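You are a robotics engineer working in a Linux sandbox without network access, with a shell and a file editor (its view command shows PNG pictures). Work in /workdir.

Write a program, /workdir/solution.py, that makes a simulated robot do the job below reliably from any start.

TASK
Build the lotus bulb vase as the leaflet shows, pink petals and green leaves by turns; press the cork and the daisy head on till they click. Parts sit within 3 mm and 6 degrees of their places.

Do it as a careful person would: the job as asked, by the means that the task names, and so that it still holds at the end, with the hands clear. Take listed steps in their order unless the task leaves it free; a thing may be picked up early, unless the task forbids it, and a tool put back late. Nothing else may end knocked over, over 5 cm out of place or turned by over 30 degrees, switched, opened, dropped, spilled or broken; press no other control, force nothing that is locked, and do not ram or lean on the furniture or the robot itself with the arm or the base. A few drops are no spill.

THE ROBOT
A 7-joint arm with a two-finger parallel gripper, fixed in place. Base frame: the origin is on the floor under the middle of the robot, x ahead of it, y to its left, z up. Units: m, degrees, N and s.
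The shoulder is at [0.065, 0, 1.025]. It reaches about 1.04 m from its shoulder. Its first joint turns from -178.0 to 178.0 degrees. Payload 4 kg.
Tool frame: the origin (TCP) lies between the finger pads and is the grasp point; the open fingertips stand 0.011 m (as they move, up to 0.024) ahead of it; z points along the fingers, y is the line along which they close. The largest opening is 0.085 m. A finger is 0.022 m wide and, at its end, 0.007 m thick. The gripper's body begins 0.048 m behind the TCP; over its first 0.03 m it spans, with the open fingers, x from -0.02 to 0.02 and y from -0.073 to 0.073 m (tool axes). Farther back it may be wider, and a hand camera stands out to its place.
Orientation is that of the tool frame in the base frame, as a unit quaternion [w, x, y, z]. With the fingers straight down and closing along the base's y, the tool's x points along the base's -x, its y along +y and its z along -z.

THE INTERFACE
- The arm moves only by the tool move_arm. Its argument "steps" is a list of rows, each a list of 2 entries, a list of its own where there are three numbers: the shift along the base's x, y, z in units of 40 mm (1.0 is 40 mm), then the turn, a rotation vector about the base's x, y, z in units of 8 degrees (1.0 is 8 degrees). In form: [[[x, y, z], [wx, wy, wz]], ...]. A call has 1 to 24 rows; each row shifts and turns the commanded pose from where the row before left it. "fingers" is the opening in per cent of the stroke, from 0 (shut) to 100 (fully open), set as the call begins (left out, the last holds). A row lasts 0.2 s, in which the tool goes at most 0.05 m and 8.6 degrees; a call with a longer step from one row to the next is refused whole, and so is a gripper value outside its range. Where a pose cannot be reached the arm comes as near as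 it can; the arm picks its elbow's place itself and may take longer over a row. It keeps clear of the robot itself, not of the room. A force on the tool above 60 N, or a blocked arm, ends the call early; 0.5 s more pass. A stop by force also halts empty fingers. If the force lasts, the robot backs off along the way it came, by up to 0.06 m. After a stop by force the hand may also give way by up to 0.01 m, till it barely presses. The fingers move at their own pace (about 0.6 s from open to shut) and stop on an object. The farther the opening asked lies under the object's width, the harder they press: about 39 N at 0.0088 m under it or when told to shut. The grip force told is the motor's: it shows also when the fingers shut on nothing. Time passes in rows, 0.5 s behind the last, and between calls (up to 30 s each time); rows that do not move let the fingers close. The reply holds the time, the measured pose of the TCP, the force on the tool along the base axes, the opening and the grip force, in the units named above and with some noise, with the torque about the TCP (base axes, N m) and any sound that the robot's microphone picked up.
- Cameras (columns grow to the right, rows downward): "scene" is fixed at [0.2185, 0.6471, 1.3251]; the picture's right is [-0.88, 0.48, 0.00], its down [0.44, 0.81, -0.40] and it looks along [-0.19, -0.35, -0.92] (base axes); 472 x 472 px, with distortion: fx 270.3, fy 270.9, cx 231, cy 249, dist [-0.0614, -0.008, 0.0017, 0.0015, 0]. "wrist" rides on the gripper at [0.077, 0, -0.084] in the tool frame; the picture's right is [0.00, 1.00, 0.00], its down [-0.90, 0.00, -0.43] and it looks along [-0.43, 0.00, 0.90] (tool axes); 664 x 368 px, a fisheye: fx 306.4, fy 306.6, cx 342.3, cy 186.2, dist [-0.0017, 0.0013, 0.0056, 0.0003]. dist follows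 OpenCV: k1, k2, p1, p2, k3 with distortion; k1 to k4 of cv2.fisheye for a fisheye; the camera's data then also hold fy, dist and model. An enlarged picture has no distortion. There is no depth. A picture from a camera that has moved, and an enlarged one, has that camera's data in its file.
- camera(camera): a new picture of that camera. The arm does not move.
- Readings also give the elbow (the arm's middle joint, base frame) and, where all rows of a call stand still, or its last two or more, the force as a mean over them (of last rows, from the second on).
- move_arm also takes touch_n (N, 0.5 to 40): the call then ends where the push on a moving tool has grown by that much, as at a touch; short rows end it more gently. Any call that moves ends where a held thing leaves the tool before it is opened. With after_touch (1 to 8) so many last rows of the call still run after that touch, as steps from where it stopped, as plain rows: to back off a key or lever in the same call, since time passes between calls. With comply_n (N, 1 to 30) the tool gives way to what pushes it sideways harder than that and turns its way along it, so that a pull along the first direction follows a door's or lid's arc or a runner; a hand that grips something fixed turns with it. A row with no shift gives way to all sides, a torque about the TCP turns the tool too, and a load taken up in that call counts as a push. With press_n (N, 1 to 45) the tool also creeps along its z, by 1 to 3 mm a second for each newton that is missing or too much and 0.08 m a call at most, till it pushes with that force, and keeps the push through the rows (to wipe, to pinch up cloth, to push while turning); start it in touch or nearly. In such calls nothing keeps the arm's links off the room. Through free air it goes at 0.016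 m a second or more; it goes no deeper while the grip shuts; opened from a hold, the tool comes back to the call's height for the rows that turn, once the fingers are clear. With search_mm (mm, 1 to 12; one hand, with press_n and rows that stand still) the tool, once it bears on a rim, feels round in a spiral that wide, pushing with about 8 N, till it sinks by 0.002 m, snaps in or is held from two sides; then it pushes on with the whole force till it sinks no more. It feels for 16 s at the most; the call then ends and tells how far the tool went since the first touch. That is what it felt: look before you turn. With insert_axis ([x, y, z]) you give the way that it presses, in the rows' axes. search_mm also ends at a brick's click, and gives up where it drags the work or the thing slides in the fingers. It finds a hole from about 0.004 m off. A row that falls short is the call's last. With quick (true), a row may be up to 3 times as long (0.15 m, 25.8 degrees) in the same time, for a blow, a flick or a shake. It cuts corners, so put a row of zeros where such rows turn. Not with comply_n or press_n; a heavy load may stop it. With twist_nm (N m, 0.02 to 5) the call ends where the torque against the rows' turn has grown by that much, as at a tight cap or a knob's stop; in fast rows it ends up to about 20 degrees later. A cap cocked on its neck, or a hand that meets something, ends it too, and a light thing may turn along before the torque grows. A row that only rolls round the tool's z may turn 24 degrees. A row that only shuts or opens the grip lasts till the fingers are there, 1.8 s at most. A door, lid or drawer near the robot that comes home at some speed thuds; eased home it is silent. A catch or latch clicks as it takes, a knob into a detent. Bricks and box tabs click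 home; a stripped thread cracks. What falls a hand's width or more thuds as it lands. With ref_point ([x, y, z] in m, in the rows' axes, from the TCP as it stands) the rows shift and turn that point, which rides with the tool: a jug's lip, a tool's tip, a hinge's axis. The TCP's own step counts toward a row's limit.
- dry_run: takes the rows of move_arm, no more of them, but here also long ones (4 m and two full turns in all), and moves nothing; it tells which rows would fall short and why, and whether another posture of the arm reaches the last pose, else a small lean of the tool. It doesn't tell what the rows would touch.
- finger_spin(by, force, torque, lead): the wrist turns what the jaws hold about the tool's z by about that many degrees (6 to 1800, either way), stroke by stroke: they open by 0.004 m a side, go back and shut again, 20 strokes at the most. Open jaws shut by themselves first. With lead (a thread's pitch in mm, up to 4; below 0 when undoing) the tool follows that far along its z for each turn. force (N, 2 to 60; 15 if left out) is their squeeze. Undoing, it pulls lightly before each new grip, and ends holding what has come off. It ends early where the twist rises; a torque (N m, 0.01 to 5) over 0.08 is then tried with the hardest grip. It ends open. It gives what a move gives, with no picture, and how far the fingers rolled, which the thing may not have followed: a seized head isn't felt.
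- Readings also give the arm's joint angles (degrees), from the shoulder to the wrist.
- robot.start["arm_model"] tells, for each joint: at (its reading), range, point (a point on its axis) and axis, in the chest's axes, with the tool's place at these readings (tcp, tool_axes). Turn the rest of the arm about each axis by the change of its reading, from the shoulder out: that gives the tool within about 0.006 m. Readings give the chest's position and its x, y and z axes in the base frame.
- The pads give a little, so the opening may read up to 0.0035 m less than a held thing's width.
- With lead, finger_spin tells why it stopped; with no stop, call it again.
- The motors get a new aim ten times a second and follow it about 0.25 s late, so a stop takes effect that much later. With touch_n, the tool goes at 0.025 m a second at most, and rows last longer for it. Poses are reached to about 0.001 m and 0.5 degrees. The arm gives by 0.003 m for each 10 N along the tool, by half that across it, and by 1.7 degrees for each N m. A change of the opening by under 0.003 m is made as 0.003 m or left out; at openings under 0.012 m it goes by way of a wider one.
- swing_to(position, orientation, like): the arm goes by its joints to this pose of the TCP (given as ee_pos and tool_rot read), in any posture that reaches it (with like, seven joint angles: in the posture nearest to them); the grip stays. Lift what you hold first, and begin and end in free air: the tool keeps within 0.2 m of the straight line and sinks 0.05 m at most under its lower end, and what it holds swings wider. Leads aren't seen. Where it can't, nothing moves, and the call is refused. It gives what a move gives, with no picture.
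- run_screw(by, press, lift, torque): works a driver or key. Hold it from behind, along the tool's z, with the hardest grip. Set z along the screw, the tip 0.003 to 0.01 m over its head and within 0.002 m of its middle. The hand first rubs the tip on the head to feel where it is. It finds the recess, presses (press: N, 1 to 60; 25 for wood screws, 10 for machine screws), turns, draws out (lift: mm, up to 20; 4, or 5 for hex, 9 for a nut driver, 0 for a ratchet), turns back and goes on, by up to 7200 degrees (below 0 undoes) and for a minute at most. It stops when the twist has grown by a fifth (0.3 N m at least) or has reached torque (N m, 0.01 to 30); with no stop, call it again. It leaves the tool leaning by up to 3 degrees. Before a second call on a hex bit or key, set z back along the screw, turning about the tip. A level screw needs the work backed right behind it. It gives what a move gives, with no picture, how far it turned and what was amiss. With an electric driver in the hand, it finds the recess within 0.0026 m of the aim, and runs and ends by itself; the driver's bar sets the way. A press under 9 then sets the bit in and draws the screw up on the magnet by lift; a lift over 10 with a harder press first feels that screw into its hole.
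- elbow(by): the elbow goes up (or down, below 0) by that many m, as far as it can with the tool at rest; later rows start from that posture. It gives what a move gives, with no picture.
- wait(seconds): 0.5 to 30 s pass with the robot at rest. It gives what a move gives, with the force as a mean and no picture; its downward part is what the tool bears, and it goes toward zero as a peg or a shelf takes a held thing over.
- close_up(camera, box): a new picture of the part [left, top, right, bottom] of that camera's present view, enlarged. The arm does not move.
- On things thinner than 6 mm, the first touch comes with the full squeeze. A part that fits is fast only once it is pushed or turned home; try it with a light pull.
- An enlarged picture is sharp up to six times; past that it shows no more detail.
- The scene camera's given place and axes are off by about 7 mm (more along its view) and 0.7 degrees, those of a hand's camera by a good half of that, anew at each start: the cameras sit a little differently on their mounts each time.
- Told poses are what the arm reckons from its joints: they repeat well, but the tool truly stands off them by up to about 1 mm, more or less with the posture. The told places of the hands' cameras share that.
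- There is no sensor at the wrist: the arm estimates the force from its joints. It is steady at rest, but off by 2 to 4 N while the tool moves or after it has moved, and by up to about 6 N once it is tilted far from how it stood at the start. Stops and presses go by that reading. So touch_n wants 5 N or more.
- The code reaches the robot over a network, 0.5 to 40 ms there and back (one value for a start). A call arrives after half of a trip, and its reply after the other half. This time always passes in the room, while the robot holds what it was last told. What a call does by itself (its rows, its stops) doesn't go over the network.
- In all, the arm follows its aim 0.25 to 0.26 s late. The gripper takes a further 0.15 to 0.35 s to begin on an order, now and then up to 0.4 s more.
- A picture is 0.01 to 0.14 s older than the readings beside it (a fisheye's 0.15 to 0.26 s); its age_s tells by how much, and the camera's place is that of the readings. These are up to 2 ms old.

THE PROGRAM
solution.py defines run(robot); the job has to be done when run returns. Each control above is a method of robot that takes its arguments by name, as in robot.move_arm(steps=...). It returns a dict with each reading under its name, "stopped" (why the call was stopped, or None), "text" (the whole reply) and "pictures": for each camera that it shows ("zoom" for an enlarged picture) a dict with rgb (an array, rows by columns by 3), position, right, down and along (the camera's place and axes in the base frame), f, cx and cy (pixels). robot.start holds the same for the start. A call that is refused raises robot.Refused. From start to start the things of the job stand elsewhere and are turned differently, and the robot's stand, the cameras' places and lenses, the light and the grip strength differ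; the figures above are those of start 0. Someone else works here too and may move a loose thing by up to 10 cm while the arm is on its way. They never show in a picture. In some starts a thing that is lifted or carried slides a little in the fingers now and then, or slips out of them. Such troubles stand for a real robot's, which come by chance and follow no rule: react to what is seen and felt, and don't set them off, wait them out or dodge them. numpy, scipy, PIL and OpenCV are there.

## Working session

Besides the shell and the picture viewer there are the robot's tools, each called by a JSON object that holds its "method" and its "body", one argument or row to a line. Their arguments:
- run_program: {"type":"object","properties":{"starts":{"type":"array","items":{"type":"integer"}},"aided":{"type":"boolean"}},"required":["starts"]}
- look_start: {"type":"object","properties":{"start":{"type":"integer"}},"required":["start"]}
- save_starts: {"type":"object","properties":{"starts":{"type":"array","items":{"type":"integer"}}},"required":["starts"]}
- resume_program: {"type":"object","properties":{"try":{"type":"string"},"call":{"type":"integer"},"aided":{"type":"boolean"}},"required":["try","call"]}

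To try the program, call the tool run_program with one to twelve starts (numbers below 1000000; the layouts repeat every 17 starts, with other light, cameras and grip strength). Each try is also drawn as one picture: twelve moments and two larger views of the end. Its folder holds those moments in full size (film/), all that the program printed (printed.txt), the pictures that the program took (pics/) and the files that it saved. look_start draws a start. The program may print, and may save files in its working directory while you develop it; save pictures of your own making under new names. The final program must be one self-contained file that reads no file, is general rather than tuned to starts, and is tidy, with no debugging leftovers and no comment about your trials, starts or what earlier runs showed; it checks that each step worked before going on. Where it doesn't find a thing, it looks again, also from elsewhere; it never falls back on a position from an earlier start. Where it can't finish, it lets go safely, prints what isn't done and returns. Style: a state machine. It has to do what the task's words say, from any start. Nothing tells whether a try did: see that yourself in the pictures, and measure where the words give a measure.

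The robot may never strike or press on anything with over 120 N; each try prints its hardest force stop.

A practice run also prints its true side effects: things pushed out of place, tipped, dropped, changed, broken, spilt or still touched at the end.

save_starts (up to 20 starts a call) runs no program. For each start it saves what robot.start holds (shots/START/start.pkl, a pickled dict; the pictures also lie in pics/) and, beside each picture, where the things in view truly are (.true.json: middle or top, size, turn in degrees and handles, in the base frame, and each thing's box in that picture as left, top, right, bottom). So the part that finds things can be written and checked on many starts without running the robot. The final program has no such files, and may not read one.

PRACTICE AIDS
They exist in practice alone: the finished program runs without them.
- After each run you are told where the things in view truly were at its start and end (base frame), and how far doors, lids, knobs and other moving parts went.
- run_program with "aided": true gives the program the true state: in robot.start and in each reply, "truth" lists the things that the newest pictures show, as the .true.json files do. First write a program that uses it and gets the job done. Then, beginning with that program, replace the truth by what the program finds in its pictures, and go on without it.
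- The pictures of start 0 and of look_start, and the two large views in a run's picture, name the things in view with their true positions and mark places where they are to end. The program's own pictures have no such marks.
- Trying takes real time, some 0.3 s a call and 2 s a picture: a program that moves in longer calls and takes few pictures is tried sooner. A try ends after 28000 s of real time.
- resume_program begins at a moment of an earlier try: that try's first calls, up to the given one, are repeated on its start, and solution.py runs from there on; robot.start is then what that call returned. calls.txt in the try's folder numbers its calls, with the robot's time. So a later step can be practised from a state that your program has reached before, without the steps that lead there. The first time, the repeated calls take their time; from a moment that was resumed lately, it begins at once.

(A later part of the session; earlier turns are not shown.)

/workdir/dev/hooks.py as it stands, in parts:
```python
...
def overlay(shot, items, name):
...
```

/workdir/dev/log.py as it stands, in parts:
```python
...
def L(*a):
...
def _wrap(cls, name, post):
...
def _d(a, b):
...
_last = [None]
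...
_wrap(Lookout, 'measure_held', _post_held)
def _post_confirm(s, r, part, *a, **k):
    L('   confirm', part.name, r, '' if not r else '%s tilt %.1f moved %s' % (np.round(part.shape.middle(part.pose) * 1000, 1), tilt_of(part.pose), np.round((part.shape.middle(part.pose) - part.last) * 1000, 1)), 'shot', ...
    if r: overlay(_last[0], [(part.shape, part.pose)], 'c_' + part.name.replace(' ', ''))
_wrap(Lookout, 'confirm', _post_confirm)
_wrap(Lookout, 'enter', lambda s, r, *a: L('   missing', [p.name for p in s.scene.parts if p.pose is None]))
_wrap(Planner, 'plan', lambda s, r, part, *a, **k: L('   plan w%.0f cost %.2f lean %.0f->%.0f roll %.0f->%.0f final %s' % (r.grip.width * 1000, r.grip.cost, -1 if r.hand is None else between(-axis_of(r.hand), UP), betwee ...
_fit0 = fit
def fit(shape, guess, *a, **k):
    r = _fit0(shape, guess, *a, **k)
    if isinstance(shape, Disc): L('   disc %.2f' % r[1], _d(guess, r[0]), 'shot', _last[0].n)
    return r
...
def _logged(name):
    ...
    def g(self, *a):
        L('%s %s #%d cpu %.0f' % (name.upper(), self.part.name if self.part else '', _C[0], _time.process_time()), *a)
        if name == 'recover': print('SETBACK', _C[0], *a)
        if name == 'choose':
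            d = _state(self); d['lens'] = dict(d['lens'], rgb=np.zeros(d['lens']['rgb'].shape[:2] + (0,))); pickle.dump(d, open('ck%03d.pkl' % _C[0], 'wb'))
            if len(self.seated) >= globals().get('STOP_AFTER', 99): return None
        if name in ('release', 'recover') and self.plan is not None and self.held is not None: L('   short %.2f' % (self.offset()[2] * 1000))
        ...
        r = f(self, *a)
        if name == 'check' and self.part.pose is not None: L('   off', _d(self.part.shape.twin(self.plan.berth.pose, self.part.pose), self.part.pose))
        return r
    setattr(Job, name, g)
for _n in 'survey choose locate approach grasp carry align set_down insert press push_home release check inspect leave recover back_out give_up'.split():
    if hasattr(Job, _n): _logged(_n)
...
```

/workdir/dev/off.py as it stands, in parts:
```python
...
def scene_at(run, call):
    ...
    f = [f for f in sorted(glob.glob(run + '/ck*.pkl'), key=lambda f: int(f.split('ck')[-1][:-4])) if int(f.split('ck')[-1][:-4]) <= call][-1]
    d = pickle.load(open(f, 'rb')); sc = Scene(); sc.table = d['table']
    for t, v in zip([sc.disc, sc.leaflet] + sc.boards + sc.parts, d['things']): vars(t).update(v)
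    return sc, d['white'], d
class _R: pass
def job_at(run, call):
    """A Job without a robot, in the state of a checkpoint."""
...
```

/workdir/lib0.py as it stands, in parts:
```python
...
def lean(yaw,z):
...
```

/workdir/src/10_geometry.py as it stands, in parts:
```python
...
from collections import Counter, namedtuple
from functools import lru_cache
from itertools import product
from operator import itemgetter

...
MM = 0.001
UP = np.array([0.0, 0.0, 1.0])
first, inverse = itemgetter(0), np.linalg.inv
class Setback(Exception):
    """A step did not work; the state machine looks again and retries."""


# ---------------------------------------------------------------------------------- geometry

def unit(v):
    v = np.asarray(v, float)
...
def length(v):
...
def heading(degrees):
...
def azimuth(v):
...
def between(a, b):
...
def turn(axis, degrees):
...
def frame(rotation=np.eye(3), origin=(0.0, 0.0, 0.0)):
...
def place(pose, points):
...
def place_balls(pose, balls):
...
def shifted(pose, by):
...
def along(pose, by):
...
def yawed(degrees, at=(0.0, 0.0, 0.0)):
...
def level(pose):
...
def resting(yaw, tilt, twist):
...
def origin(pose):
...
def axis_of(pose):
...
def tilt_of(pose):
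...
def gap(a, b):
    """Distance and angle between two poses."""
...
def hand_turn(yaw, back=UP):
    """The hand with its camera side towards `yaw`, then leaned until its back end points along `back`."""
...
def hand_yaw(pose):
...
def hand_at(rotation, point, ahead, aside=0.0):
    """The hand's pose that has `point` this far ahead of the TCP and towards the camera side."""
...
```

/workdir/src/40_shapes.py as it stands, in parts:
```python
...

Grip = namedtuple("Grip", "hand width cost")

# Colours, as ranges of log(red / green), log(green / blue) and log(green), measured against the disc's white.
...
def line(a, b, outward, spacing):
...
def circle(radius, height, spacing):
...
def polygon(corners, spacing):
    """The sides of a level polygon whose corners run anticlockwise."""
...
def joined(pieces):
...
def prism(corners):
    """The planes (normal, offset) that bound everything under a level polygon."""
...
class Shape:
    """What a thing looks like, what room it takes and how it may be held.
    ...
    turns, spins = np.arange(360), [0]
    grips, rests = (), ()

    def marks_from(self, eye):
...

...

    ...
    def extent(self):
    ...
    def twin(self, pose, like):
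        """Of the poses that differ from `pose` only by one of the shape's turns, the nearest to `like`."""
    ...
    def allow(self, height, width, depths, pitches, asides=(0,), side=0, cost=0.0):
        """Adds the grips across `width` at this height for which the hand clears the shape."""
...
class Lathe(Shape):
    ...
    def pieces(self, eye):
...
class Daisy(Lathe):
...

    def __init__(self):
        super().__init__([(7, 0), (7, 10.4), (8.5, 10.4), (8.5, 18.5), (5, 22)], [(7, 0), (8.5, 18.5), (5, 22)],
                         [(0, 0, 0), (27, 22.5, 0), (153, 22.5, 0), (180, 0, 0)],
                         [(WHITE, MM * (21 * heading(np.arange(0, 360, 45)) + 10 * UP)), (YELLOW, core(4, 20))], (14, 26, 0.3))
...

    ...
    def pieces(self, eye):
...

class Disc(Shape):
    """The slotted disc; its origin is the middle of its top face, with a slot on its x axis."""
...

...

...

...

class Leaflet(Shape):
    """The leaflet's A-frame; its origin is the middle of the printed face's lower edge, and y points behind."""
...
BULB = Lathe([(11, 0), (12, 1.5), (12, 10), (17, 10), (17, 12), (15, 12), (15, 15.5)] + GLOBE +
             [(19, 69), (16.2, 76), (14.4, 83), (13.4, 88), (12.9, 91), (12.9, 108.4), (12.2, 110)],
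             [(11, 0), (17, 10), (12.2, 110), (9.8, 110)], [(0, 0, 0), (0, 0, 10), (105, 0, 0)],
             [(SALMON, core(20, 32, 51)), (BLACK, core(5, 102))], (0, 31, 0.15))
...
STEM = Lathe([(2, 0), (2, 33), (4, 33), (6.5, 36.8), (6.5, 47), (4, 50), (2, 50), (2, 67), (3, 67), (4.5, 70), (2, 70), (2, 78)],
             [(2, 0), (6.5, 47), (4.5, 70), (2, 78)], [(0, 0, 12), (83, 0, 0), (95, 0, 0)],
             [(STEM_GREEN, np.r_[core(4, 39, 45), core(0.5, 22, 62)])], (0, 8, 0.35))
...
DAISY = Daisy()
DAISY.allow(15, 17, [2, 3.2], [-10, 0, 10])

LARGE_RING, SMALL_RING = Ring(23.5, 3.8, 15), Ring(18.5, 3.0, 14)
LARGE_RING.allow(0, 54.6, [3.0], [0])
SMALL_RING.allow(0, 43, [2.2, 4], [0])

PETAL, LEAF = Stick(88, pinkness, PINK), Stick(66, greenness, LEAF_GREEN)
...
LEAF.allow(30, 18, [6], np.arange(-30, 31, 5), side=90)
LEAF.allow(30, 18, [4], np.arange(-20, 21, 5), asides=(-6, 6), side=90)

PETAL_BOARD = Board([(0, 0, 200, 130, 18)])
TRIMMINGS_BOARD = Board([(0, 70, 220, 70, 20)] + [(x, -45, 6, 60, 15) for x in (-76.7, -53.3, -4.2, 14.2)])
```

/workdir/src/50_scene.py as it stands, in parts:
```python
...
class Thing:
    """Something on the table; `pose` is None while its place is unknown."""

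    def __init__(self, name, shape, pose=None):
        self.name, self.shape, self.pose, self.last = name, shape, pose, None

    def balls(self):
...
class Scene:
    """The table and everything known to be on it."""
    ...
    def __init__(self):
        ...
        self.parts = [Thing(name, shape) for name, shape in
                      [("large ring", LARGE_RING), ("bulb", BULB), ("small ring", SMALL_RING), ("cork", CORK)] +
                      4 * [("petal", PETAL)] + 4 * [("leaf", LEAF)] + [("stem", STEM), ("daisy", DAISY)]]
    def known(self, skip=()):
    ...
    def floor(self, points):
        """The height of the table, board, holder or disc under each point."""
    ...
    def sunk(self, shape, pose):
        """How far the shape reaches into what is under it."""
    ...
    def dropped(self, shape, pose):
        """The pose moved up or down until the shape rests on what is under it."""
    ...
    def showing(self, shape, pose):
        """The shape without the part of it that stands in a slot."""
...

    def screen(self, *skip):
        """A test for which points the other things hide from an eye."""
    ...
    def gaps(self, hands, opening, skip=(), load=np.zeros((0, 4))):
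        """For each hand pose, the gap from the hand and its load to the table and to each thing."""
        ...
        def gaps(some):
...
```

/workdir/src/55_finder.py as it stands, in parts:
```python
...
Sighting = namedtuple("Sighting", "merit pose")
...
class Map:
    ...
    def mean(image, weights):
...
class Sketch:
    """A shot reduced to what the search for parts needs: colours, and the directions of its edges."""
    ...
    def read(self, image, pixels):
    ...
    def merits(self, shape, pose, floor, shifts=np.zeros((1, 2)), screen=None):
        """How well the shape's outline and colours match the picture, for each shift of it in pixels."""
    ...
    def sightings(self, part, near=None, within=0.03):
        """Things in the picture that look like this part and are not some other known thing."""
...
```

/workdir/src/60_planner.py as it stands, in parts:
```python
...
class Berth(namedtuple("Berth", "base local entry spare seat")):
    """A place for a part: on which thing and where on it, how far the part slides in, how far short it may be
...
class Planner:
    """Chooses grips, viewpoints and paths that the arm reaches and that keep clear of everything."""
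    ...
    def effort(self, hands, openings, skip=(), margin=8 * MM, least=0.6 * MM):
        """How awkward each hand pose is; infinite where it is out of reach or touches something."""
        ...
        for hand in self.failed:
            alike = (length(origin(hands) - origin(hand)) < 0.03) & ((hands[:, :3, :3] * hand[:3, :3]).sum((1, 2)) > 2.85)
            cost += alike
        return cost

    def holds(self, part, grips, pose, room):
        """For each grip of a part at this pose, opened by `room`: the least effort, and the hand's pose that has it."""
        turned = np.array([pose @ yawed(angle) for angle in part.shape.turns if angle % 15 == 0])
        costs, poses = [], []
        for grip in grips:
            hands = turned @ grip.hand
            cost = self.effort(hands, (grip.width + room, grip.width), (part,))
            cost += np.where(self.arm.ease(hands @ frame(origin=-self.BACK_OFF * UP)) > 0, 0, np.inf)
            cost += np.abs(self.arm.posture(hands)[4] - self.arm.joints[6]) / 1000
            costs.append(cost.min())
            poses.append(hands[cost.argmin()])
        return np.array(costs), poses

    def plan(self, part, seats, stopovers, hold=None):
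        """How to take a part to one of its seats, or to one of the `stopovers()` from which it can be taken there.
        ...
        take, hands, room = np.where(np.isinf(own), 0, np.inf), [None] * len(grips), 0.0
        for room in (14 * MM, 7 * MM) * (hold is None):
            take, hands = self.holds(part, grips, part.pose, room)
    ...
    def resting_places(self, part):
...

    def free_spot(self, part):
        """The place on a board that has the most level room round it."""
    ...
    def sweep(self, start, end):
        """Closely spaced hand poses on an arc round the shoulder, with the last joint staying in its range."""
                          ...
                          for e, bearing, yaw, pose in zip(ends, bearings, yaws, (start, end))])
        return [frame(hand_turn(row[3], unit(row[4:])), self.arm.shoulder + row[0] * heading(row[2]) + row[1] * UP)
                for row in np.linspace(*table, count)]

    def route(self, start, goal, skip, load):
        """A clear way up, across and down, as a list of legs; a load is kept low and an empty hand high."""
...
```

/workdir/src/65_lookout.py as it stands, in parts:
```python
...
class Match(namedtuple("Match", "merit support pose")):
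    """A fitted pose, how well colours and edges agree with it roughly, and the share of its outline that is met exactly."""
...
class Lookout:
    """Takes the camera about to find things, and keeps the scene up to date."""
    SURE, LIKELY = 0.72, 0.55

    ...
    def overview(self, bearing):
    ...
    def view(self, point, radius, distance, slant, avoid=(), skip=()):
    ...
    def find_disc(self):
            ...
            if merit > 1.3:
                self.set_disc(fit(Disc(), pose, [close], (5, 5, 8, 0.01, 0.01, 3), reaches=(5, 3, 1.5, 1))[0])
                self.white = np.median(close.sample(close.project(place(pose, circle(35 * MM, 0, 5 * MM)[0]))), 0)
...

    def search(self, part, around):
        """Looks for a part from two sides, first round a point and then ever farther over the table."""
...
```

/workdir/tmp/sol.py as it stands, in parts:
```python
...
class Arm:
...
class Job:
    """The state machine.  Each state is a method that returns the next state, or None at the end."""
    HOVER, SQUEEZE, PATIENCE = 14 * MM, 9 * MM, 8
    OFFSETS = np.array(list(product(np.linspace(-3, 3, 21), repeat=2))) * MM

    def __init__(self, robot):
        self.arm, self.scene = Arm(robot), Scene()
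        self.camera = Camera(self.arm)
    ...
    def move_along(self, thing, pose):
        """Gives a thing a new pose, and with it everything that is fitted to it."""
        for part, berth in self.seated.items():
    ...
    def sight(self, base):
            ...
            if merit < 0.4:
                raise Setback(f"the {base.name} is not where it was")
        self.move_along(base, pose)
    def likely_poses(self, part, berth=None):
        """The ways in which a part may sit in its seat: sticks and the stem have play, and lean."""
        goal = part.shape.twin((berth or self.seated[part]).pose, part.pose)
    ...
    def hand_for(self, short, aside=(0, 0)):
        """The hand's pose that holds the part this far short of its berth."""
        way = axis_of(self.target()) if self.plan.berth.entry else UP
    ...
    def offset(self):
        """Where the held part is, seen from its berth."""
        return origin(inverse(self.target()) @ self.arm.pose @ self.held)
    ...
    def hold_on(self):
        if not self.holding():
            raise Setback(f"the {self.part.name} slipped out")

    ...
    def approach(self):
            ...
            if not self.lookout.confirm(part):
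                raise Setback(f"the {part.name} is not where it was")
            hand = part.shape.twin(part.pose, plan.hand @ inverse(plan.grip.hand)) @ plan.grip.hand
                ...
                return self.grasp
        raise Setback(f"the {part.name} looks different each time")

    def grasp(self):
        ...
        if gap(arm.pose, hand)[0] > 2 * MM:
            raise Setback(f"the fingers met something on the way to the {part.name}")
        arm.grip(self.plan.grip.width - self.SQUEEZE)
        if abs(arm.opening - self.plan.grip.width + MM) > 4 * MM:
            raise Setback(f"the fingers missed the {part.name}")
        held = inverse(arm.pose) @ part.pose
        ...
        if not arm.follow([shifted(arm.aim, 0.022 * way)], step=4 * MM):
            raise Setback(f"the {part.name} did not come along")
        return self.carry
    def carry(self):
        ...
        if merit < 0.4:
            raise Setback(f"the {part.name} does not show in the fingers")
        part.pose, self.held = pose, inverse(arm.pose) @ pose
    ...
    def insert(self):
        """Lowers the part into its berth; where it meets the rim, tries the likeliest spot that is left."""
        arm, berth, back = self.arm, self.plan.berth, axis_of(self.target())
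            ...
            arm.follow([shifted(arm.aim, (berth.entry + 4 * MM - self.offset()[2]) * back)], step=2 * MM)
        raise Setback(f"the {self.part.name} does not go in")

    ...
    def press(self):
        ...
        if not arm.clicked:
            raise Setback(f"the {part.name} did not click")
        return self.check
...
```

```bash
cd /workdir; cp -r src tmp/src_028; python3 - <<'E'
import re
def sub(path, old, new):
    s=open(path).read(); assert s.count(old)==1,(path,old[:50],s.count(old)); open(path,'w').write(s.replace(old,new))
P='src/10_geometry.py'
sub(P,"from functools import lru_cache\nfrom itertools import product\n","from contextlib import suppress\nfrom functools import lru_cache\nfrom itertools import chain, product\n")
sub(P,'''    """A step did not work; the state machine looks again and retries."""
''','''    """A step did not work; the state machine looks again and retries."""


class Lost(Setback):
    """A part was not found anywhere on the table."""
''')
P='src/40_shapes.py'
sub(P,'''Grip = namedtuple("Grip", "hand width cost")
''','''# The hand's pose in the part's frame, the width held, how awkward it is, and a last shift (tool axes) made until a touch.
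Grip = namedtuple("Grip", "hand width cost sink", defaults=[np.zeros(3)])
''')
sub(P,'''    grips, rests = (), ()
''','''    grips, rests, mouths = (), (), ()
''')
s=open(P).read()
a=s.index("class Disc(Shape):"); b=s.index("class Leaflet(Shape):")
s=s[:a].rstrip('\n')+'''

    def allow_shallow(self, *heights):
        """Adds the grips for a stick that lies on one face: a corner of the fingertips sinks past the other face."""
        for height, pitch, sign in product(heights, (30, 40, 50, 60, 75, 90), (-1, 1)):
            rotation = turn(UP, 90) @ turn([0, 1, 0], sign * pitch) @ hand_turn(0)
            face = np.array([0, sign * MM, 0])
            hand = hand_at(rotation, height * MM * UP + face, fingertip(18 * MM), -sign * 11 * MM * (pitch < 90))
            self.grips += (Grip(hand, 18 * MM, 3 + (sign < 0) + abs(height - heights[0]) / 20, -6 * face @ rotation),)


class Slots(Shape):
    """Slots for sticks; each mouth is a pose with its x axis along the slot."""
    tint = staticmethod(darkness)

    def __init__(self, mouths):
        self.mouths, pieces = mouths, []
        for mouth, sign in product(mouths, (-1, 1)):
            beside, out = MM * mouth[:3, :2].T
            side, end = origin(mouth) + sign * 1.32 * out, origin(mouth) + sign * 9.33 * beside
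            pieces.append(line(side - 8.5 * beside, side + 8.5 * beside, sign * unit(out), 1.5 * MM))
            pieces.append(line(end - 0.6 * out, end + 0.6 * out, sign * unit(beside), 0.39 * MM))
        self.edges = joined(pieces)

    def outline(self, eye):
        return self.edges


class Disc(Slots):
    """The slotted disc; its origin is the middle of its top face, with a slot on its x axis."""
    RADIUS, THICKNESS, HUB, SLOT_RADIUS, SLOT_DEPTH, SLANT = 75 * MM, 20 * MM, 8 * MM, 50 * MM, 14.3 * MM, 20.0

    def __init__(self):
        super().__init__([yawed(way - 90, self.SLOT_RADIUS * heading(way)) for way in range(0, 360, 45)])
        self.solids = [prism(circle(self.RADIUS, 0, 1)[0]), prism(circle(18 * MM, self.HUB, 1)[0])]
        self.seats = [along(mouth @ frame(turn([1, 0, 0], -self.SLANT)), -self.SLOT_DEPTH) for mouth in self.mouths]


class Board(Shape):
    """A board with its holders, each given as x and y of its middle, its sizes along them, and its top."""
    SIZE, THICKNESS, HOLDER, SLOT_DEPTH = (240, 260), 8, 19, 10

    def __init__(self, holders, slots=()):
        slabs = [np.array([(x + i * a / 2, y + j * b / 2, top) for i, j in ((-1, -1), (1, -1), (1, 1), (-1, 1))]) * MM
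                 for x, y, a, b, top in [(0, 0, *self.SIZE, self.THICKNESS)] + holders]
        self.solids = [prism(slab) for slab in slabs]
        self.edges = joined([piece for slab in slabs for piece in polygon(slab, 4 * MM)])
        self.mouths = [yawed(90, MM * np.array(slot)) for slot in slots]

    def outline(self, eye):
        return self.edges


'''+s[b:]
open(P,'w').write(s)
sub(P,'''LEAF.allow(30, 18, [4], np.arange(-20, 21, 5), asides=(-6, 6), side=90)

PETAL_BOARD = Board([(0, 0, 200, 130, 18)])
''','''LEAF.allow(30, 18, [4], np.arange(-20, 21, 5), asides=(-6, 6), side=90)
PETAL.allow_shallow(44, 54, 24)
LEAF.allow_shallow(33, 18)

DISC = Disc()
PETAL_BOARD = Board([(0, 0, 200, 130, 18)], product((-75, -25, 25, 75), (-40, 40), [18]))
''')
sub(P,"DAISY.allow(15, 17, [2, 3.2], [-10, 0, 10])\n","DAISY.allow(15, 17, [3.2], [0])\nDAISY.allow(15, 17, [2], [-10, 10], cost=0.2)\n")
sub(P,"LARGE_RING.allow(0, 54.6, [3.0], [0])\nSMALL_RING.allow(0, 43, [2.2, 4], [0])\n","LARGE_RING.allow(0, 54.6, [3.0], [0])\nSMALL_RING.allow(0, 43, [2.2, 4], [0])\n")
P='src/50_scene.py'
sub(P,'''    def __init__(self):
        self.table, self.ground = None, Thing("table", Shape(), frame())
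        self.disc, self.leaflet = Thing("disc", Disc()), Thing("leaflet", Leaflet())''','''    def __init__(self, table):
        self.table, self.ground = table, Thing("table", Shape(), frame())
        self.disc, self.leaflet = Thing("disc", DISC), Thing("leaflet", Leaflet())''')
sub(P,'''    """Something on the table; `pose` is None while its place is unknown."""

    def __init__(self, name, shape, pose=None):
        self.name, self.shape, self.pose, self.last = name, shape, pose, None
''','''    """Something on the table; while its place is unknown `pose` is None, and `last` is where it may be."""

    def __init__(self, name, shape, pose=None):
        self.name, self.shape, self.pose, self.last = name, shape, pose, None

    def forget(self):
        if self.pose is not None:
            self.pose, self.last = None, self.pose
''')
sub(P,'''    def screen(self, *skip):''','''    def free_mouths(self, base):
        """The slots of a thing that no part stands in or lies on."""
        taken = np.concatenate([thing.balls() for thing in self.known()] + [np.zeros((0, 4))])[:, :3]
        return [mouth for mouth in base.shape.mouths if (length(taken - place(base.pose, origin(mouth))) > 6 * MM).all()]

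    def screen(self, *skip):''')
P='src/55_finder.py'
open(P,'a').write('''

def stick_poses(sketches, part, middle):
    """Poses along the long axis of the space in which all pictures show a stick's colour."""
    scene, colour = sketches[0].scene, part.shape.marks[0][0]
    points = np.r_[middle[:2], scene.table] + 2.5 * MM * np.moveaxis(np.mgrid[-32:32, -32:32, :48], 0, -1)
    filled = np.mean([sketch.read(sketch.colour(colour), sketch.shot.project(points)) for sketch in sketches], 0) > 0.75
    filled &= points[..., 2] > scene.floor(points) - 2 * MM
    for other in scene.known([part]):
        if other.shape in (part.shape, BULB):
            balls = other.balls()
            filled[filled] = (length(points[filled][:, None] - balls[:, :3]) - balls[:, 3]).min(1) > 6 * MM
    lumps = ndimage.label(filled, np.ones((3, 3, 3)))[0]
    if filled.sum() < 20:
        return []
    lump = points[lumps == np.bincount(lumps[filled]).argmax()]
    way, poses = np.linalg.eigh(np.cov(lump.T, bias=True))[1][:, -1], []
    for axis, roll, slide in product((way, -way), (0, 45, 90, 135), (0, -7 * MM, 7 * MM)):
        rotation = resting(azimuth(axis), between(axis, UP), roll)
        poses.append(frame(rotation, lump.mean(0) + slide * axis - rotation @ part.shape.marks[0][1].mean(0)))
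    return poses
''')
P='src/60_planner.py'
s=open(P).read()
a=s.index("    def holds("); b=s.index("    def plan(")
s=s[:a]+'''    def holds(self, part, grips, pose, room):
        """For each grip of a part at this pose, opened by `room`: the least effort, and the hand's pose that has it."""
        turned = np.array([pose @ yawed(angle) for angle in part.shape.turns if angle % 15 == 0])
        hands = turned @ np.array([grip.hand for grip in grips])[:, None]
        costs = np.abs(self.arm.posture(hands)[4] - self.arm.joints[6]) / 1000
        costs[self.arm.ease(hands @ frame(origin=-self.BACK_OFF * UP)) < 0] = np.inf
        for width in {grip.width for grip in grips}:
            some = np.isfinite(costs) & [[grip.width == width] for grip in grips]
            costs[some] += self.effort(hands[some], (width + room, width), (part,))
        return costs.min(1), hands[np.arange(len(grips)), costs.argmin(1)]

'''+s[b:]
a=s.index("    def route(")
s=s[:a]+'''    def climbs(self, pose, height):
        """Ways from a pose up to a height: straight, drawn towards the shoulder, and with less lean."""
        inward = unit((self.arm.shoulder - origin(pose)) * [1, 1, 0])
        for pull, upright in ((0, 0), (0, 0.8), (0.7, 0), (0.35, 3)):
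            rotation = hand_turn(hand_yaw(pose), unit(upright * UP - axis_of(pose)))
            yield self.sweep(pose, frame(rotation, origin(pose) + max(height - pose[2, 3], 0) * (UP + pull * inward)))

    def route(self, start, goal, margin, skip, load):
        """A clear way up, across and down, as a list of legs; a load is kept low and an empty hand high."""
        ends = np.array([start, goal])
        needed = np.minimum(self.scene.gaps(ends, self.arm.opening, skip, load).min(0) - 0.7 * MM, margin)
        lowest = self.scene.table + (0 if len(load) or gap(start, goal)[0] < 0.04 else self.HEADROOM)

        def clear(leg):
            return (self.arm.ease(leg).min() > min(self.arm.ease(ends).min(), 0) - 3 and
                    (self.scene.gaps(leg, self.arm.opening, skip, load) > needed).all())

        for height in max(origin(ends)[:, 2].min(), lowest) + np.arange(0, 0.3, 0.025):
            for up, down in product(*[filter(clear, self.climbs(pose, height)) for pose in ends]):
                across = self.sweep(up[-1], down[-1])
                if clear(across):
                    return [up, across, down[::-1]]
        return []

    def way_to(self, goal, skip, load):
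        """Hand poses through free air, if need be by way of a high, upright one or with less room to spare."""
        arm = self.arm
        bearing = azimuth(origin(arm.aim) + origin(goal) - 2 * arm.shoulder)
        home = frame(hand_turn(bearing), (arm.shoulder + 0.5 * heading(bearing)) * [1, 1, 0] + (self.scene.table + 0.3) * UP)
        for margin, stops in product((12 * MM, 4 * MM), ([arm.aim, goal], [arm.aim, home, goal])):
            routes = [self.route(a, b, margin, skip, load) for a, b in zip(stops, stops[1:])]
            if all(routes):
                return [pose for leg in chain(*routes) for pose in leg[::-3][::-1] if gap(leg[0], pose) > (1e-6, 1e-3)] + [goal]
        return None

    def travel(self, goal, skip=(), load=np.zeros((0, 4))):
        arm, way = self.arm, self.way_to(goal, skip, load)
        arrived = way is not None and arm.follow(way)
        if arrived:
            arm.raise_elbow()
            if gap(arm.pose, goal)[0] > 3 * MM or gap(arm.pose, goal)[1] > 2:
                arm.follow([goal], step=0.01)
        if not arrived or gap(arm.pose, goal)[0] > 4 * MM or gap(arm.pose, goal)[1] > 3:
            self.failed.append(goal)
            raise Setback(f"the hand did not get where it should ({arm.stopped or 'no way there'})")
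'''
open(P,'w').write(s)
sub(P,'''        return [frame(hand_turn(row[3], unit(row[4:])), self.arm.shoulder + row[0] * heading(row[2]) + row[1] * UP)
                for row in np.linspace(*table, count)]''','''        return np.array([frame(hand_turn(row[3], unit(row[4:])), self.arm.shoulder + row[0] * heading(row[2]) + row[1] * UP)
                         for row in np.linspace(*table, count)])''')
sub(P,"for room in (14 * MM, 7 * MM) * (hold is None):","for room in (14 * MM, 8 * MM, 4 * MM) * (hold is None):")
sub(P,"            alike = (length(origin(hands) - origin(hand)) < 0.03) & ((hands[:, :3, :3] * hand[:3, :3]).sum((1, 2)) > 2.85)\n            cost += alike\n",
"            cost += (length(origin(hands) - origin(hand)) < 0.05) & ((hands[:, :3, :3] * hand[:3, :3]).sum((1, 2)) > 2.95)\n")
sub(P,'''    def free_spot(self, part):''','''    def free_slots(self, part):
        board, depth = self.scene.boards[0], Board.SLOT_DEPTH * MM
        return [Berth(board, along(mouth, -depth), depth, 0, None)
                for mouth in self.scene.free_mouths(board) if isinstance(part.shape, Stick)]

    def free_spot(self, part):''')

P='src/65_lookout.py'
s=open(P).read()
s=s.replace("fit(Disc(), pose","fit(DISC, pose")
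a=s.index("    def search(")
s=s[:a]+'''    def search(self, part, guesses):
        """Looks for a part where it is guessed to be, and then ever farther over the table."""
        around = part.shape.middle(guesses[0]) if guesses else origin(self.scene.disc.pose)
        studied = np.zeros((0, 3))
        for lead in chain([guesses] if guesses else [], self.leads(part, around)):
            middle = part.shape.middle(lead[0])
            if (length(studied - middle) > 0.025).all():
                studied = np.r_[studied, [middle]]
                if self.study(part, lead):
                    return
        raise Lost(f"the {part.name} is nowhere to be seen")

    def leads(self, part, around):
        """Sweeps the table outwards from a point, and yields what looks somewhat like the part."""
        scene = self.scene
        grid = np.r_[around[:2], scene.table + 0.015] + 0.17 * np.array(list(product(range(-4, 5), range(-4, 5), [0])))
        reach = length((grid - self.arm.shoulder)[:, :2])
        spots = grid[(reach > 0.28) & (reach < 0.95) & (length(grid - origin(scene.disc.pose)) < 0.55)]
        visits = sorted(product(spots, (15, 32)), key=lambda visit: length(visit[0] - around) + visit[1] / 100)
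        for spot, slant in visits[:40]:
            with suppress(Setback):
                sketch = Sketch(self.view(spot, 0.14, 0.34, slant), scene, self.white)
                yield from ([pose] for merit, pose in sorted(sketch.sightings(part), key=first)[:-3:-1] if merit > self.FAINT)

    def study(self, part, guesses):
        """Looks at a spot from three sides, and fits the part there however it may lie or lean."""
        scene, shape = self.scene, part.shape
        middle, shots = shape.middle(guesses[0]), []
        for _ in range(3):
            with suppress(Setback):
                shots.append(self.view(middle, 0.075, 0.25, 28, [shot.eye for shot in shots]))
        if len(shots) < 2:
            return False
        sketches = [Sketch(shot, scene, self.white) for shot in shots]
        guesses = guesses + [pose for sketch in sketches for _, pose in sketch.sightings(part, middle, 0.06)]
        if isinstance(shape, Stick):
            guesses += stick_poses(sketches, part, middle)
        merit, _, pose = self.match(part, shots, guesses, (4, 4, 4, 8, 8, 10), reaches=(5, 4, 3, 2, 1.5, 1, 0.7))
        if merit > self.LIKELY:
            part.pose = scene.dropped(shape, pose) if abs(scene.sunk(shape, pose)) < 2.5 * MM else pose
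        return merit > self.LIKELY

    def confirm(self, part):
        """Measures a loose part anew from close by; False if it is not there."""
        middle = part.shape.middle(part.pose)
        self.arm.rest()
        shot = self.camera.zoom(middle, part.shape.extent() + 0.015)
        best = self.match(part, [shot], [part.pose], (2, 2, 0.4, 1, 1, 3), frame(origin=middle))
        if best.merit < self.SURE or best.support < 0.7:
            best = max([Sighting(best.merit + 0.05, best.pose)] + Sketch(shot, self.scene, self.white).sightings(part, middle), key=first)
        if best.merit > self.LIKELY:
            part.pose = best.pose
        return best.merit > self.LIKELY

    def measure(self, part, guesses, slack):
        """Fits a part from where the hand is."""
        shot = self.camera.zoom(part.shape.middle(guesses[0]), part.shape.extent() + 0.008)
        return self.match(part, [shot], guesses, slack)

    def measure_held(self, part, held):
        """How a part sits in the fingers: as it was taken unless the pictures show that it slid or turned."""
        arm, start = self.arm, self.arm.aim
        box = self.camera.box(part.shape.middle(arm.pose @ held), part.shape.extent() + 0.008)
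        arm.follow([shifted(start, 5 * MM * (start[:3, 1] - axis_of(start)) + 5 * MM * UP)], step=4 * MM)
        echo = self.camera.enlarge(box)
        arm.follow([start], step=4 * MM)
        shot = self.camera.enlarge(box)
        shot.echoes.append(echo.image)
        best = self.match(part, [shot], [arm.pose @ held], (2, 0.4, 0.15, 1, 3, 3), arm.pose)
        if best.merit < self.SURE or best.support < 0.75:
            pivot = frame(origin=(fingertip(arm.opening) - 8 * MM) * UP)
            slides = [pivot @ frame(turn([0, 1, 0], angle), [x * MM, 0, z * MM]) @ inverse(pivot) for angle in (0, -7, 7, -15, 15)
                      for x, z in ((0, 0), (0, 4), (0, -4), (4, 0), (-4, 0), (0, 8))]
            slid = self.match(part, [shot], [arm.pose @ slide @ held for slide in slides], (3, 0.4, 3, 1, 6, 4), arm.pose)
            best = slid if slid.score > best.score + 0.1 else best
        return best

    def match(self, part, shots, guesses, slack, about=None, reaches=(3, 2, 1, 0.5, 0.3)):
        """Fits a part to pictures, trying one guess after another until it shows well."""
        scene = self.scene
        sketches = [Sketch(shot, scene, self.white, part.shape.middle(guesses[0])[2]) for shot in shots]
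        screen, best = scene.screen(part), Match(0.0, 0.0, guesses[0])
        for guess in guesses:
            shape = scene.showing(part.shape, guess)
            pose, support = fit(shape, guess, shots, slack, about, screen, reaches)
            merit = np.mean([sketch.merits(shape, pose, scene.table, screen=screen)[0] for sketch in sketches])
            if Match(merit, support, pose).score > best.score + 0.04:
                best = Match(merit, support, pose)
            if best.merit > self.SURE and best.support > 0.8:
                break
        return best
'''
s=s.replace("SURE, LIKELY = 0.72, 0.55","SURE, LIKELY, FAINT = 0.72, 0.55, 0.42")
open(P,'w').write(s)
E
cat > src/70_job.py <<'E'


# --------------------------------------------------------------------------------------- job

# What a part is fitted to, its seats in that thing's frame, how far it slides in, how far short of the seat it may
# be let go, how far aside it is held so that the camera sees past it, whether it clicks, and the push (N) that gets it on.
Fitting = namedtuple("Fitting", "base seats entry spare aside clicks force", defaults=[0.0, 0.0, False, 0.0])

FITTINGS = {
    "large ring": Fitting("disc", [frame(origin=4 * MM * UP)], 8 * MM, spare=0.5 * MM),
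    "bulb": Fitting("disc", [frame(origin=-2 * MM * UP)], 10 * MM),
    "small ring": Fitting("bulb", [frame(origin=79.5 * MM * UP)], 34 * MM, spare=0.7 * MM),
    "cork": Fitting("bulb", [frame(origin=100 * MM * UP)], 10 * MM, spare=MM, aside=0.015, clicks=True),
    "petal": Fitting("disc", DISC.seats[0::2], Disc.SLOT_DEPTH),
    "leaf": Fitting("disc", DISC.seats[1::2], Disc.SLOT_DEPTH),
    "stem": Fitting("cork", [frame(origin=4 * MM * UP)], 18 * MM),
    "daisy": Fitting("stem", [frame(origin=70 * MM * UP)], 8 * MM, spare=3 * MM, aside=0.03, clicks=True, force=35.0),
}


class Job:
    """The state machine.  Each state is a method that returns the next state, or None at the end.

    survey -> choose -> (locate) -> approach -> grasp -> carry -> insert -> release -> check -> (press) -> accept -> choose
    A part that can't be fitted as it lies is first taken to a stopover, and from there taken anew.
    After a setback `recover` goes on with back_out or stand_back, and with give_up when its patience is used up.
    """
    HOVER, SQUEEZE, PRESS, PATIENCE = 14 * MM, 9 * MM, 53.0, 12
    OFFSETS = np.array(list(product(np.linspace(-3, 3, 21), repeat=2))) * MM

    def __init__(self, robot):
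        self.arm = Arm(robot)
        self.camera, self.scene = Camera(self.arm), Scene(table=self.arm.pose[2, 3] - 0.2)
        self.planner = Planner(self.arm, self.camera, self.scene)
        self.lookout = Lookout(self.planner)
        self.seated, self.setbacks = {}, Counter()
        self.part = self.plan = self.held = None

    # ---- what is where

    @property
    def fitting(self):
        return FITTINGS[self.part.name]

    def waiting(self):
        return [part for part in self.scene.parts if part not in self.seated]

    def free_seats(self, name):
        fitting = FITTINGS[name]
        base = next(thing for thing in [self.scene.disc] + self.scene.parts if thing.name == fitting.base)
        taken = [berth.seat for part, berth in self.seated.items() if part.name == name]
        return [Berth(base, local, fitting.entry, fitting.spare, seat) for seat, local in enumerate(fitting.seats) if seat not in taken]

    def stopovers(self):
        return self.planner.free_slots(self.part) + self.planner.resting_places(self.part)

    def nearest_seat(self, pose):
        return min(self.free_seats(self.part.name), key=lambda berth: length(origin(berth.pose) - origin(pose)))

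    def in_seat(self):
        """Whether the part sits in a seat; one that has to click may still stand a little proud."""
        seat, pose = self.nearest_seat(self.part.pose).pose, self.part.pose
        distance, angle = gap(self.part.shape.twin(seat, pose), pose)
        return distance < (7 * MM if self.fitting.clicks else 3 * MM) and angle < 6.5

    @staticmethod
    def likely_poses(shape, seat):
        """The ways in which a part may sit in its seat: sticks and the stem have play, and lean."""
        if isinstance(shape, Stick):
            return [seat @ frame(turn([1, 0, 0], lean)) for lean in (-4, 4, 0)]
        return [seat] + [seat @ frame(turn(heading(way), 2.5)) for way in range(0, 360, 60) if shape is STEM]

    def move_along(self, thing, pose):
        """Gives a thing a new pose, and with it everything that is fitted to it."""
        for part, berth in self.seated.items():
            if berth.base is thing:
                self.move_along(part, pose @ inverse(thing.pose) @ part.pose)
        thing.pose = pose

    def sight(self, berth):
        """Measures the thing that a berth is on, and before it those that it stands on, from where the hand is."""
        scene, base = self.scene, berth.base
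        if base in self.seated:
            self.sight(self.seated[base])
            if base.shape is STEM:
                guesses, slack = [base.pose] + self.likely_poses(STEM, self.seated[base].pose), (0.3, 0.3, 0.3, 2, 2, 0.1)
            else:
                guesses, slack = [base.pose], (0.5, 0.5, 0.5, 0.3, 0.3, 0.1)
            shown, _, pose = self.lookout.measure(base, guesses, slack)
        elif scene.free_mouths(base):
            slots, screen = Slots(scene.free_mouths(base)), scene.screen(base)
            shot = self.camera.zoom(origin(base.pose if base is scene.disc else berth.pose), 0.07)
            if len(shot.outline(slots, base.pose, screen)[0]) < 15:
                return
            pose, shown = fit(slots, base.pose, [shot], (2, 2, 0.3, 0.1, 0.1, 1), screen=screen, reaches=(3, 2, 1, 0.5, 0.3))
        else:
            return
        if shown < 0.4:
            raise Setback(f"the {base.name} is not where it was")
        self.move_along(base, pose)

    def target(self):
        return self.part.shape.twin(self.plan.berth.pose, self.plan.release @ self.held)

    def hand_for(self, short, aside=(0, 0)):
        """The hand's pose that holds the part this far short of its berth."""
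        way = axis_of(self.target()) if self.plan.berth.entry else UP
        return shifted(self.target() @ frame(origin=[*aside, 0]), short * way) @ inverse(self.held)

    def offset(self):
        """Where the held part is, seen from its berth."""
        return origin(inverse(self.target()) @ self.arm.pose @ self.held)

    def holding(self):
        return self.held is not None and self.arm.opening > self.plan.grip.width - self.SQUEEZE + 2.5 * MM

    def hold_on(self):
        if not self.holding():
            raise Setback(f"the {self.part.name} slipped out")

    def replan(self, seats, stopovers):
        """Chooses anew where to take the held part."""
        self.plan = self.planner.plan(self.part, seats, stopovers, Grip(inverse(self.held), self.plan.grip.width, 0.0))

    def bring(self, hand):
        self.planner.travel(hand, (self.part,), place_balls(self.held, self.part.shape.balls))

    # ---- states

    def survey(self):
        self.arm.raise_elbow()
        self.lookout.survey()
        return self.choose

    def choose(self):
        waiting = self.waiting()
        if not waiting:
            return self.leave
        alike = [part for part in waiting if part.name == waiting[0].name]
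        self.part = min(alike, key=lambda part: (part.last is None, part.pose is None))
        self.arm.clicked = False
        return self.approach if self.part.pose is not None else self.locate

    def locate(self):
        part, guesses = self.part, []
        if part.last is not None:
            seat = self.nearest_seat(part.last).pose
            near = length(origin(seat) - origin(part.last)) < self.fitting.entry + 0.025
            guesses = self.likely_poses(part.shape, seat) + [part.last] if near else [part.last]
        self.lookout.search(part, guesses)
        return self.accept if self.in_seat() else self.approach

    def approach(self):
        part, planner = self.part, self.planner
        for _ in range(4):
            plan = planner.plan(part, self.free_seats(part.name), self.stopovers)
            self.arm.grip(plan.opening)
            planner.travel(along(plan.hand, -planner.BACK_OFF))
            if not self.lookout.confirm(part):
                planner.failed.append(plan.hand)
                raise Setback(f"the {part.name} is not where it was")
            hand = part.shape.twin(part.pose, plan.hand @ inverse(plan.grip.hand)) @ plan.grip.hand
            distance, angle = gap(hand, plan.hand)
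            if distance < 8 * MM and angle < 10 and np.isfinite(planner.effort(hand[None], (plan.opening,), (part,), least=-MM)[0]):
                self.plan = plan._replace(hand=hand)
                return self.grasp
        raise Setback(f"the {part.name} looks different each time")

    def grasp(self):
        arm, part, hand, grip = self.arm, self.part, self.plan.hand, self.plan.grip
        arm.follow([along(hand, -0.035), along(hand, -0.022)], step=0.01)
        arm.follow([along(hand, -3 * MM)], step=4 * MM, touch_n=7)
        if not arm.stopped:
            arm.settle(along(hand, -3 * MM), -axis_of(hand), 0.5 * MM)
            arm.follow([hand], step=1.5 * MM, touch_n=7)
        if gap(arm.pose, hand)[0] > 2 * MM:
            self.planner.failed.append(hand)
            raise Setback(f"the fingers met something on the way to the {part.name}")
        if grip.sink.any():
            arm.follow([hand @ frame(origin=grip.sink)], step=MM, touch_n=8)
        arm.grip(grip.width - self.SQUEEZE)
        if abs(arm.opening - grip.width + MM) > 4 * MM:
            self.planner.failed.append(hand)
            raise Setback(f"the fingers missed the {part.name}")
        held = inverse(arm.pose) @ part.pose
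        self.held = shifted(held, [0, -place(held, origin(grip.hand)[2] * UP)[1], 0])
        arm.clicked = False
        way = axis_of(part.pose) if tilt_of(part.pose) < 30 else UP
        if not arm.follow([shifted(arm.aim, 0.024 * way)], step=4 * MM):
            raise Setback(f"the {part.name} did not come along")
        return self.carry

    def carry(self):
        arm, part, berth = self.arm, self.part, self.plan.berth
        self.hold_on()
        hover = self.hand_for(berth.entry + self.HOVER)
        self.bring(shifted(hover, -self.fitting.aside * unit(hover[:3, 0] * [1, 1, 0])))
        merit, _, pose = self.lookout.measure_held(part, self.held)
        self.hold_on()
        if merit < 0.4:
            raise Setback(f"the {part.name} does not show in the fingers")
        part.pose, self.held = pose, inverse(arm.pose) @ pose
        self.sight(berth)
        if np.isinf(self.planner.effort(self.hand_for(berth.spare)[None], (arm.opening,), (part,), least=-2.5 * MM)[0]):
            raise Setback(f"the {part.name} has turned in the fingers")
        return self.insert if berth.entry else self.set_down

    def set_down(self):
        self.arm.follow([self.hand_for(6 * MM)], step=5 * MM)
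        self.arm.follow([self.hand_for(-MM)], step=1.5 * MM, touch_n=5)
        return self.release

    def insert(self):
        """Lowers the part into its berth; where it meets the rim, tries the likeliest spot that is left."""
        arm, berth, back = self.arm, self.plan.berth, axis_of(self.target())
        spread = np.array([0.6 if isinstance(self.part.shape, Stick) else 1.0, 1.0]) * MM
        chances = np.exp(-0.5 * length(self.OFFSETS / spread) ** 2)
        arm.follow([self.hand_for(berth.entry + 7 * MM)], step=5 * MM)
        for _ in range(8):
            aside = self.OFFSETS[chances.argmax()]
            above = self.hand_for(berth.entry + 2 * MM, aside)
            arm.follow([shifted(above, 3.9 * MM * back), above], step=1.5 * MM)
            arm.settle(above, back, 0.25 * MM, origin(self.held))
            self.lower(aside)
            if arm.clicked or self.offset()[2] < berth.spare + 2.5 * MM:
                return self.straighten if berth.base.shape is STEM else self.release
            miss = (self.OFFSETS - self.offset()[:2]) * spread / MM ** 2
            chances *= 1 - 0.9 * np.exp(-length(miss / 0.65) ** 2)
            if self.offset()[2] < berth.entry - 2.3 * MM:
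                chances *= np.exp(-length(miss) ** 2)
            arm.follow([shifted(arm.aim, (berth.entry + 4 * MM - self.offset()[2]) * back)], step=2 * MM)
        raise Setback(f"the {self.part.name} does not go in")

    def lower(self, aside):
        """Lowers the part until it touches, and on with a little more force while it is stuck part way in."""
        berth = self.plan.berth
        for force in (5, 6, 8):
            self.arm.follow([self.hand_for(min(berth.spare, MM) - 2.5 * MM, aside)], step=MM, touch_n=force)
            self.hold_on()
            if not berth.spare + MM < self.offset()[2] < berth.entry - 2.3 * MM:
                break
        if self.fitting.force and not self.arm.clicked:
            self.arm.push(-axis_of(self.target()), self.fitting.force, self.offset()[2] + 4 * MM)
            self.hold_on()

    def straighten(self):
        """Stands the stem upright by the head that is now on it."""
        stem, short = self.plan.berth.base, self.offset()[2]
        stem.pose = level(stem.pose)
        self.arm.follow([self.hand_for(short)], step=0.7 * MM)
        self.arm.follow([shifted(self.arm.aim, origin(self.hand_for(short)) - origin(self.arm.pose))], step=0.7 * MM)
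        return self.release

    def release(self):
        self.let_go()
        if self.plan.berth.seat is None:
            self.setbacks[self.part] += 1
            return self.approach if self.setbacks[self.part] <= self.PATIENCE else self.give_up
        return self.check

    def let_go(self):
        arm = self.arm
        if self.held is not None:
            self.part.pose, self.held = arm.pose @ self.held, None
        arm.grip(self.plan.grip.width + self.planner.LET_GO)
        arm.follow([along(arm.aim, -0.01)], step=4 * MM)
        arm.follow([along(arm.aim, 0.01 - self.planner.BACK_OFF)], step=0.012)

    def check(self):
        part, berth = self.part, self.nearest_seat(self.part.pose)
        self.arm.grip(self.plan.grip.width + 0.02)
        if self.fitting.clicks:
            seats = [part.pose, part.shape.twin(berth.pose, part.pose)]
        else:
            self.sight(berth)
            seats = self.likely_poses(part.shape, part.shape.twin(berth.pose, part.pose))
        guesses = [along(seat, proud * MM) for proud in (0, 3, 6, 10) for seat in seats]
        merit, _, part.pose = self.lookout.measure(part, guesses, (0.7, 0.7, 1.5, 2, 2, 3))
        if merit < 0.45 or not self.in_seat():
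            raise Setback(f"the {part.name} does not sit as it should")
        return self.accept

    def accept(self):
        if self.fitting.clicks and not self.arm.clicked:
            return self.press
        self.seated[self.part] = self.nearest_seat(self.part.pose)
        return self.choose

    def press(self):
        """Presses on the part's top with shut fingers."""
        arm, part, planner = self.arm, self.part, self.planner
        top = place(part.pose, part.shape.profile[-1, 1] * UP)
        hands = np.array([hand_at(hand_turn(yaw), top, fingertip(0) + 3 * MM) for yaw in range(0, 360, 15)])
        hand = hands[np.argmin(planner.effort(hands, (0,)) + np.abs(arm.posture(hands)[4] - arm.joints[6]) / 1000)]
        planner.travel(along(hand, -0.03))
        arm.grip(0)
        arm.follow([along(hand, -0.012), hand], step=4 * MM)
        arm.settle(hand, UP, 0.3 * MM, fingertip(0) * UP)
        arm.push(-UP, self.PRESS, 16 * MM)
        arm.follow([along(hand, -planner.BACK_OFF)], step=0.01)
        if not arm.clicked:
            raise Setback(f"the {part.name} did not click")
        return self.check

    def leave(self):
        if self.scene.disc.pose is not None:
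            self.lookout.overview(azimuth(origin(self.scene.disc.pose) - self.arm.shoulder))

    # ---- setbacks

    def recover(self, state, trouble):
        print(f"Setback: {trouble}")
        self.setbacks[self.part] += self.PATIENCE // 2 if isinstance(trouble, Lost) else 1
        if state in (self.give_up, self.leave):
            return self.leave if state == self.give_up else None
        if self.setbacks[self.part] > self.PATIENCE:
            return self.give_up
        if self.part is None:
            return self.survey
        return self.back_out if self.holding() else self.stand_back

    def back_out(self):
        """Draws the held part back, and chooses anew where to take it."""
        pose = self.arm.pose @ self.held
        self.arm.follow([shifted(self.arm.aim, 0.012 * (axis_of(pose) if tilt_of(pose) < 30 else UP))], step=4 * MM)
        self.planner.failed.append(self.plan.release)
        self.replan(self.free_seats(self.part.name), self.stopovers)
        return self.carry

    def stand_back(self):
        """Takes the empty hand out of the way, to look for the part again."""
        arm, part = self.arm, self.part
        if self.held is not None:
            part.pose, self.held = self.scene.dropped(part.shape, arm.pose @ self.held), None
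        arm.grip(arm.opening + 8 * MM)
        arm.follow([along(arm.aim, -0.03)], step=0.006)
        arm.grip(max(arm.opening, 0.04))
        part.forget()
        return self.locate

    def give_up(self):
        """Sets down what the hand still holds."""
        if self.holding():
            with suppress(Setback):
                self.replan([], lambda: self.planner.resting_places(self.part))
                self.bring(self.hand_for(self.HOVER))
            self.arm.follow([shifted(self.arm.aim, (self.scene.table - self.arm.aim[2, 3]) * UP)], step=3 * MM, touch_n=6)
            self.let_go()
        return self.leave


def run(robot):
    job = Job(robot)
    state = job.survey
    while state is not None:
        try:
            state = state()
        except Exception as trouble:  # whatever goes wrong, the hand has to end clear and empty
            state = job.recover(state, trouble)
    missing = [part.name for part in job.waiting()]
    print("Not done: " + ", ".join(missing) + "." if missing else "The vase is built.")
E
python3 - <<'E'
def sub(path, old, new):
    s=open(path).read(); assert s.count(old)==1,(path,old[:50],s.count(old)); open(path,'w').write(s.replace(old,new))
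P='/workdir/dev/log.py'
sub(P,"""def _post_confirm(s, r, part, *a, **k):
    L('   confirm', part.name, r, '' if not r else '%s tilt %.1f moved %s' % (np.round(part.shape.middle(part.pose) * 1000, 1), tilt_of(part.pose), np.round((part.shape.middle(part.pose) - part.last) * 1000, 1)), 'shot', _last[0].n)
    if r: overlay(_last[0], [(part.shape, part.pose)], 'c_' + part.name.replace(' ', ''))
_wrap(Lookout, 'confirm', _post_confirm)
""","""_conf0 = Lookout.confirm
def _conf(s, part):
    old = part.shape.middle(part.pose); r = _conf0(s, part)
    L('   confirm', part.name, r, '%.2f/%.2f' % _M[0][:2], '%s tilt %.1f moved %s' % (np.round(part.shape.middle(part.pose) * 1000, 1), tilt_of(part.pose), np.round((part.shape.middle(part.pose) - old) * 1000, 1)), 'shot', _last[0].n)
    overlay(_last[0], [(part.shape, part.pose)], 'c_' + part.name.replace(' ', ''))
    return r
Lookout.confirm = _conf
_M = [None, None]
_wrap(Lookout, 'match', lambda s, r, part, shots, *a, **k: (_M.__setitem__(0, r), _M.__setitem__(1, shots)))
def _post_study(s, r, part, guesses):
    m = _M[0]
    L('   study', part.name, r, '%.2f/%.2f' % m[:2], np.round(part.shape.middle(m.pose) * 1000, 1), 'axis az %.0f tilt %.1f' % (azimuth(axis_of(m.pose)), tilt_of(m.pose)), 'x tilt %.1f' % between(m.pose[:3, 0], UP), 'sunk %.1f' % (s.scene.sunk(part.shape, m.pose) * 1000), 'from', np.round(part.shape.middle(guesses[0]) * 1000), 'shots', [q.n for q in _M[1]], 'cpu %.0f' % _time.process_time())
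    for q in _M[1]: overlay(q, [(part.shape, m.pose)], 's_' + part.name.replace(' ', ''))
_wrap(Lookout, 'study', _post_study)
""")
sub(P,"if isinstance(shape, Disc): L(","if isinstance(shape, Slots): L(")
sub(P,"        if name == 'recover': print('SETBACK', _C[0], *a)\n","        if name == 'recover':\n            print(_C[0], end=' ')\n            if not isinstance(a[1], Setback): import traceback; print(''.join(traceback.format_exception(a[1])[-4:]))\n")
sub(P,"_time.process_time()), *a)","_time.process_time()), *a[1:])")
sub(P,"        if name == 'choose':\n","        if name in ('choose', 'locate'):\n")
sub(P,"'survey choose locate approach grasp carry align set_down insert press push_home release check inspect leave recover back_out give_up'","'survey choose locate approach grasp carry set_down insert press straighten release check leave recover back_out stand_back give_up'")
sub(P,"if name == 'check' and self.part.pose is not None: L('   off', _d(self.part.shape.twin(self.plan.berth.pose, self.part.pose), self.part.pose))","if name == 'check': L('   off', _d(self.part.shape.twin(self.nearest_seat(self.part.pose).pose, self.part.pose), self.part.pose))")
sub(P,"    for t, v in zip([sc.disc, sc.leaflet] + sc.boards + sc.parts, d['things']): vars(t).update(v)\n","    for t, v in zip([sc.disc, sc.leaflet] + sc.boards + sc.parts, d['things']):\n        vars(t).update(v)\n        if t.last is not None and t.last.shape == (3,): t.last = frame(origin=t.last) if t.pose is None else None\n")
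sub(P,"np.round(origin(r.grip.hand) * 1000, 1)))","np.round(origin(r.grip.hand) * 1000, 1), 'pitch %.0f' % between(-axis_of(r.grip.hand), UP), 'open %.0f' % (r.opening * 1000), 'cpu %.0f' % _time.process_time()))")
P='/workdir/dev/off.py'
sub(P,"sc = Scene(); sc.table = d['table']","sc = Scene(d['table'])")
E
cd /workdir; ./ck.sh 028_start11 312; cd dev; python3 - <<'E'
from off import *
job=job_at('../runs/028_start4',514); job.choose(); part=job.part; pl=job.planner
t=time.time(); job.plan=plan=pl.plan(part,job.free_seats('leaf'),job.stopovers); print(time.time()-t, plan.grip.cost); job.held=inverse(plan.hand)@part.pose
job.arm.aim=shifted(plan.hand,.022*UP); goal=job.hand_for(plan.berth.entry+job.HOVER); load=place_balls(job.held,part.shape.balls); job.arm.opening=.018
t=time.time(); w=pl.way_to(goal,(part,),load); print(time.time()-t,np.array([[*origin(p)*1000,between(-axis_of(p),UP)] for p in w]).round())
E
```

```text
0.2320265769958496 0.0
0.9846630096435547 [[277. 646. 849.   1.]
 [277. 646. 881.   1.]
 [277. 646. 913.   1.]
 [302. 632. 913.   1.]
 [326. 617. 913.   2.]
 [350. 601. 913.   4.]
 [373. 585. 913.   5.]
 [395. 567. 913.   6.]
 [416. 549. 913.   7.]
 [436. 530. 913.   8.]
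 [455. 510. 913.   9.]
 [474. 489. 913.  10.]
 [491. 468. 913.  11.]
 [491. 468. 903.  12.]
 [491. 468. 871.  16.]
 [491. 468. 839.  20.]
 [491. 468. 839.  20.]]
```

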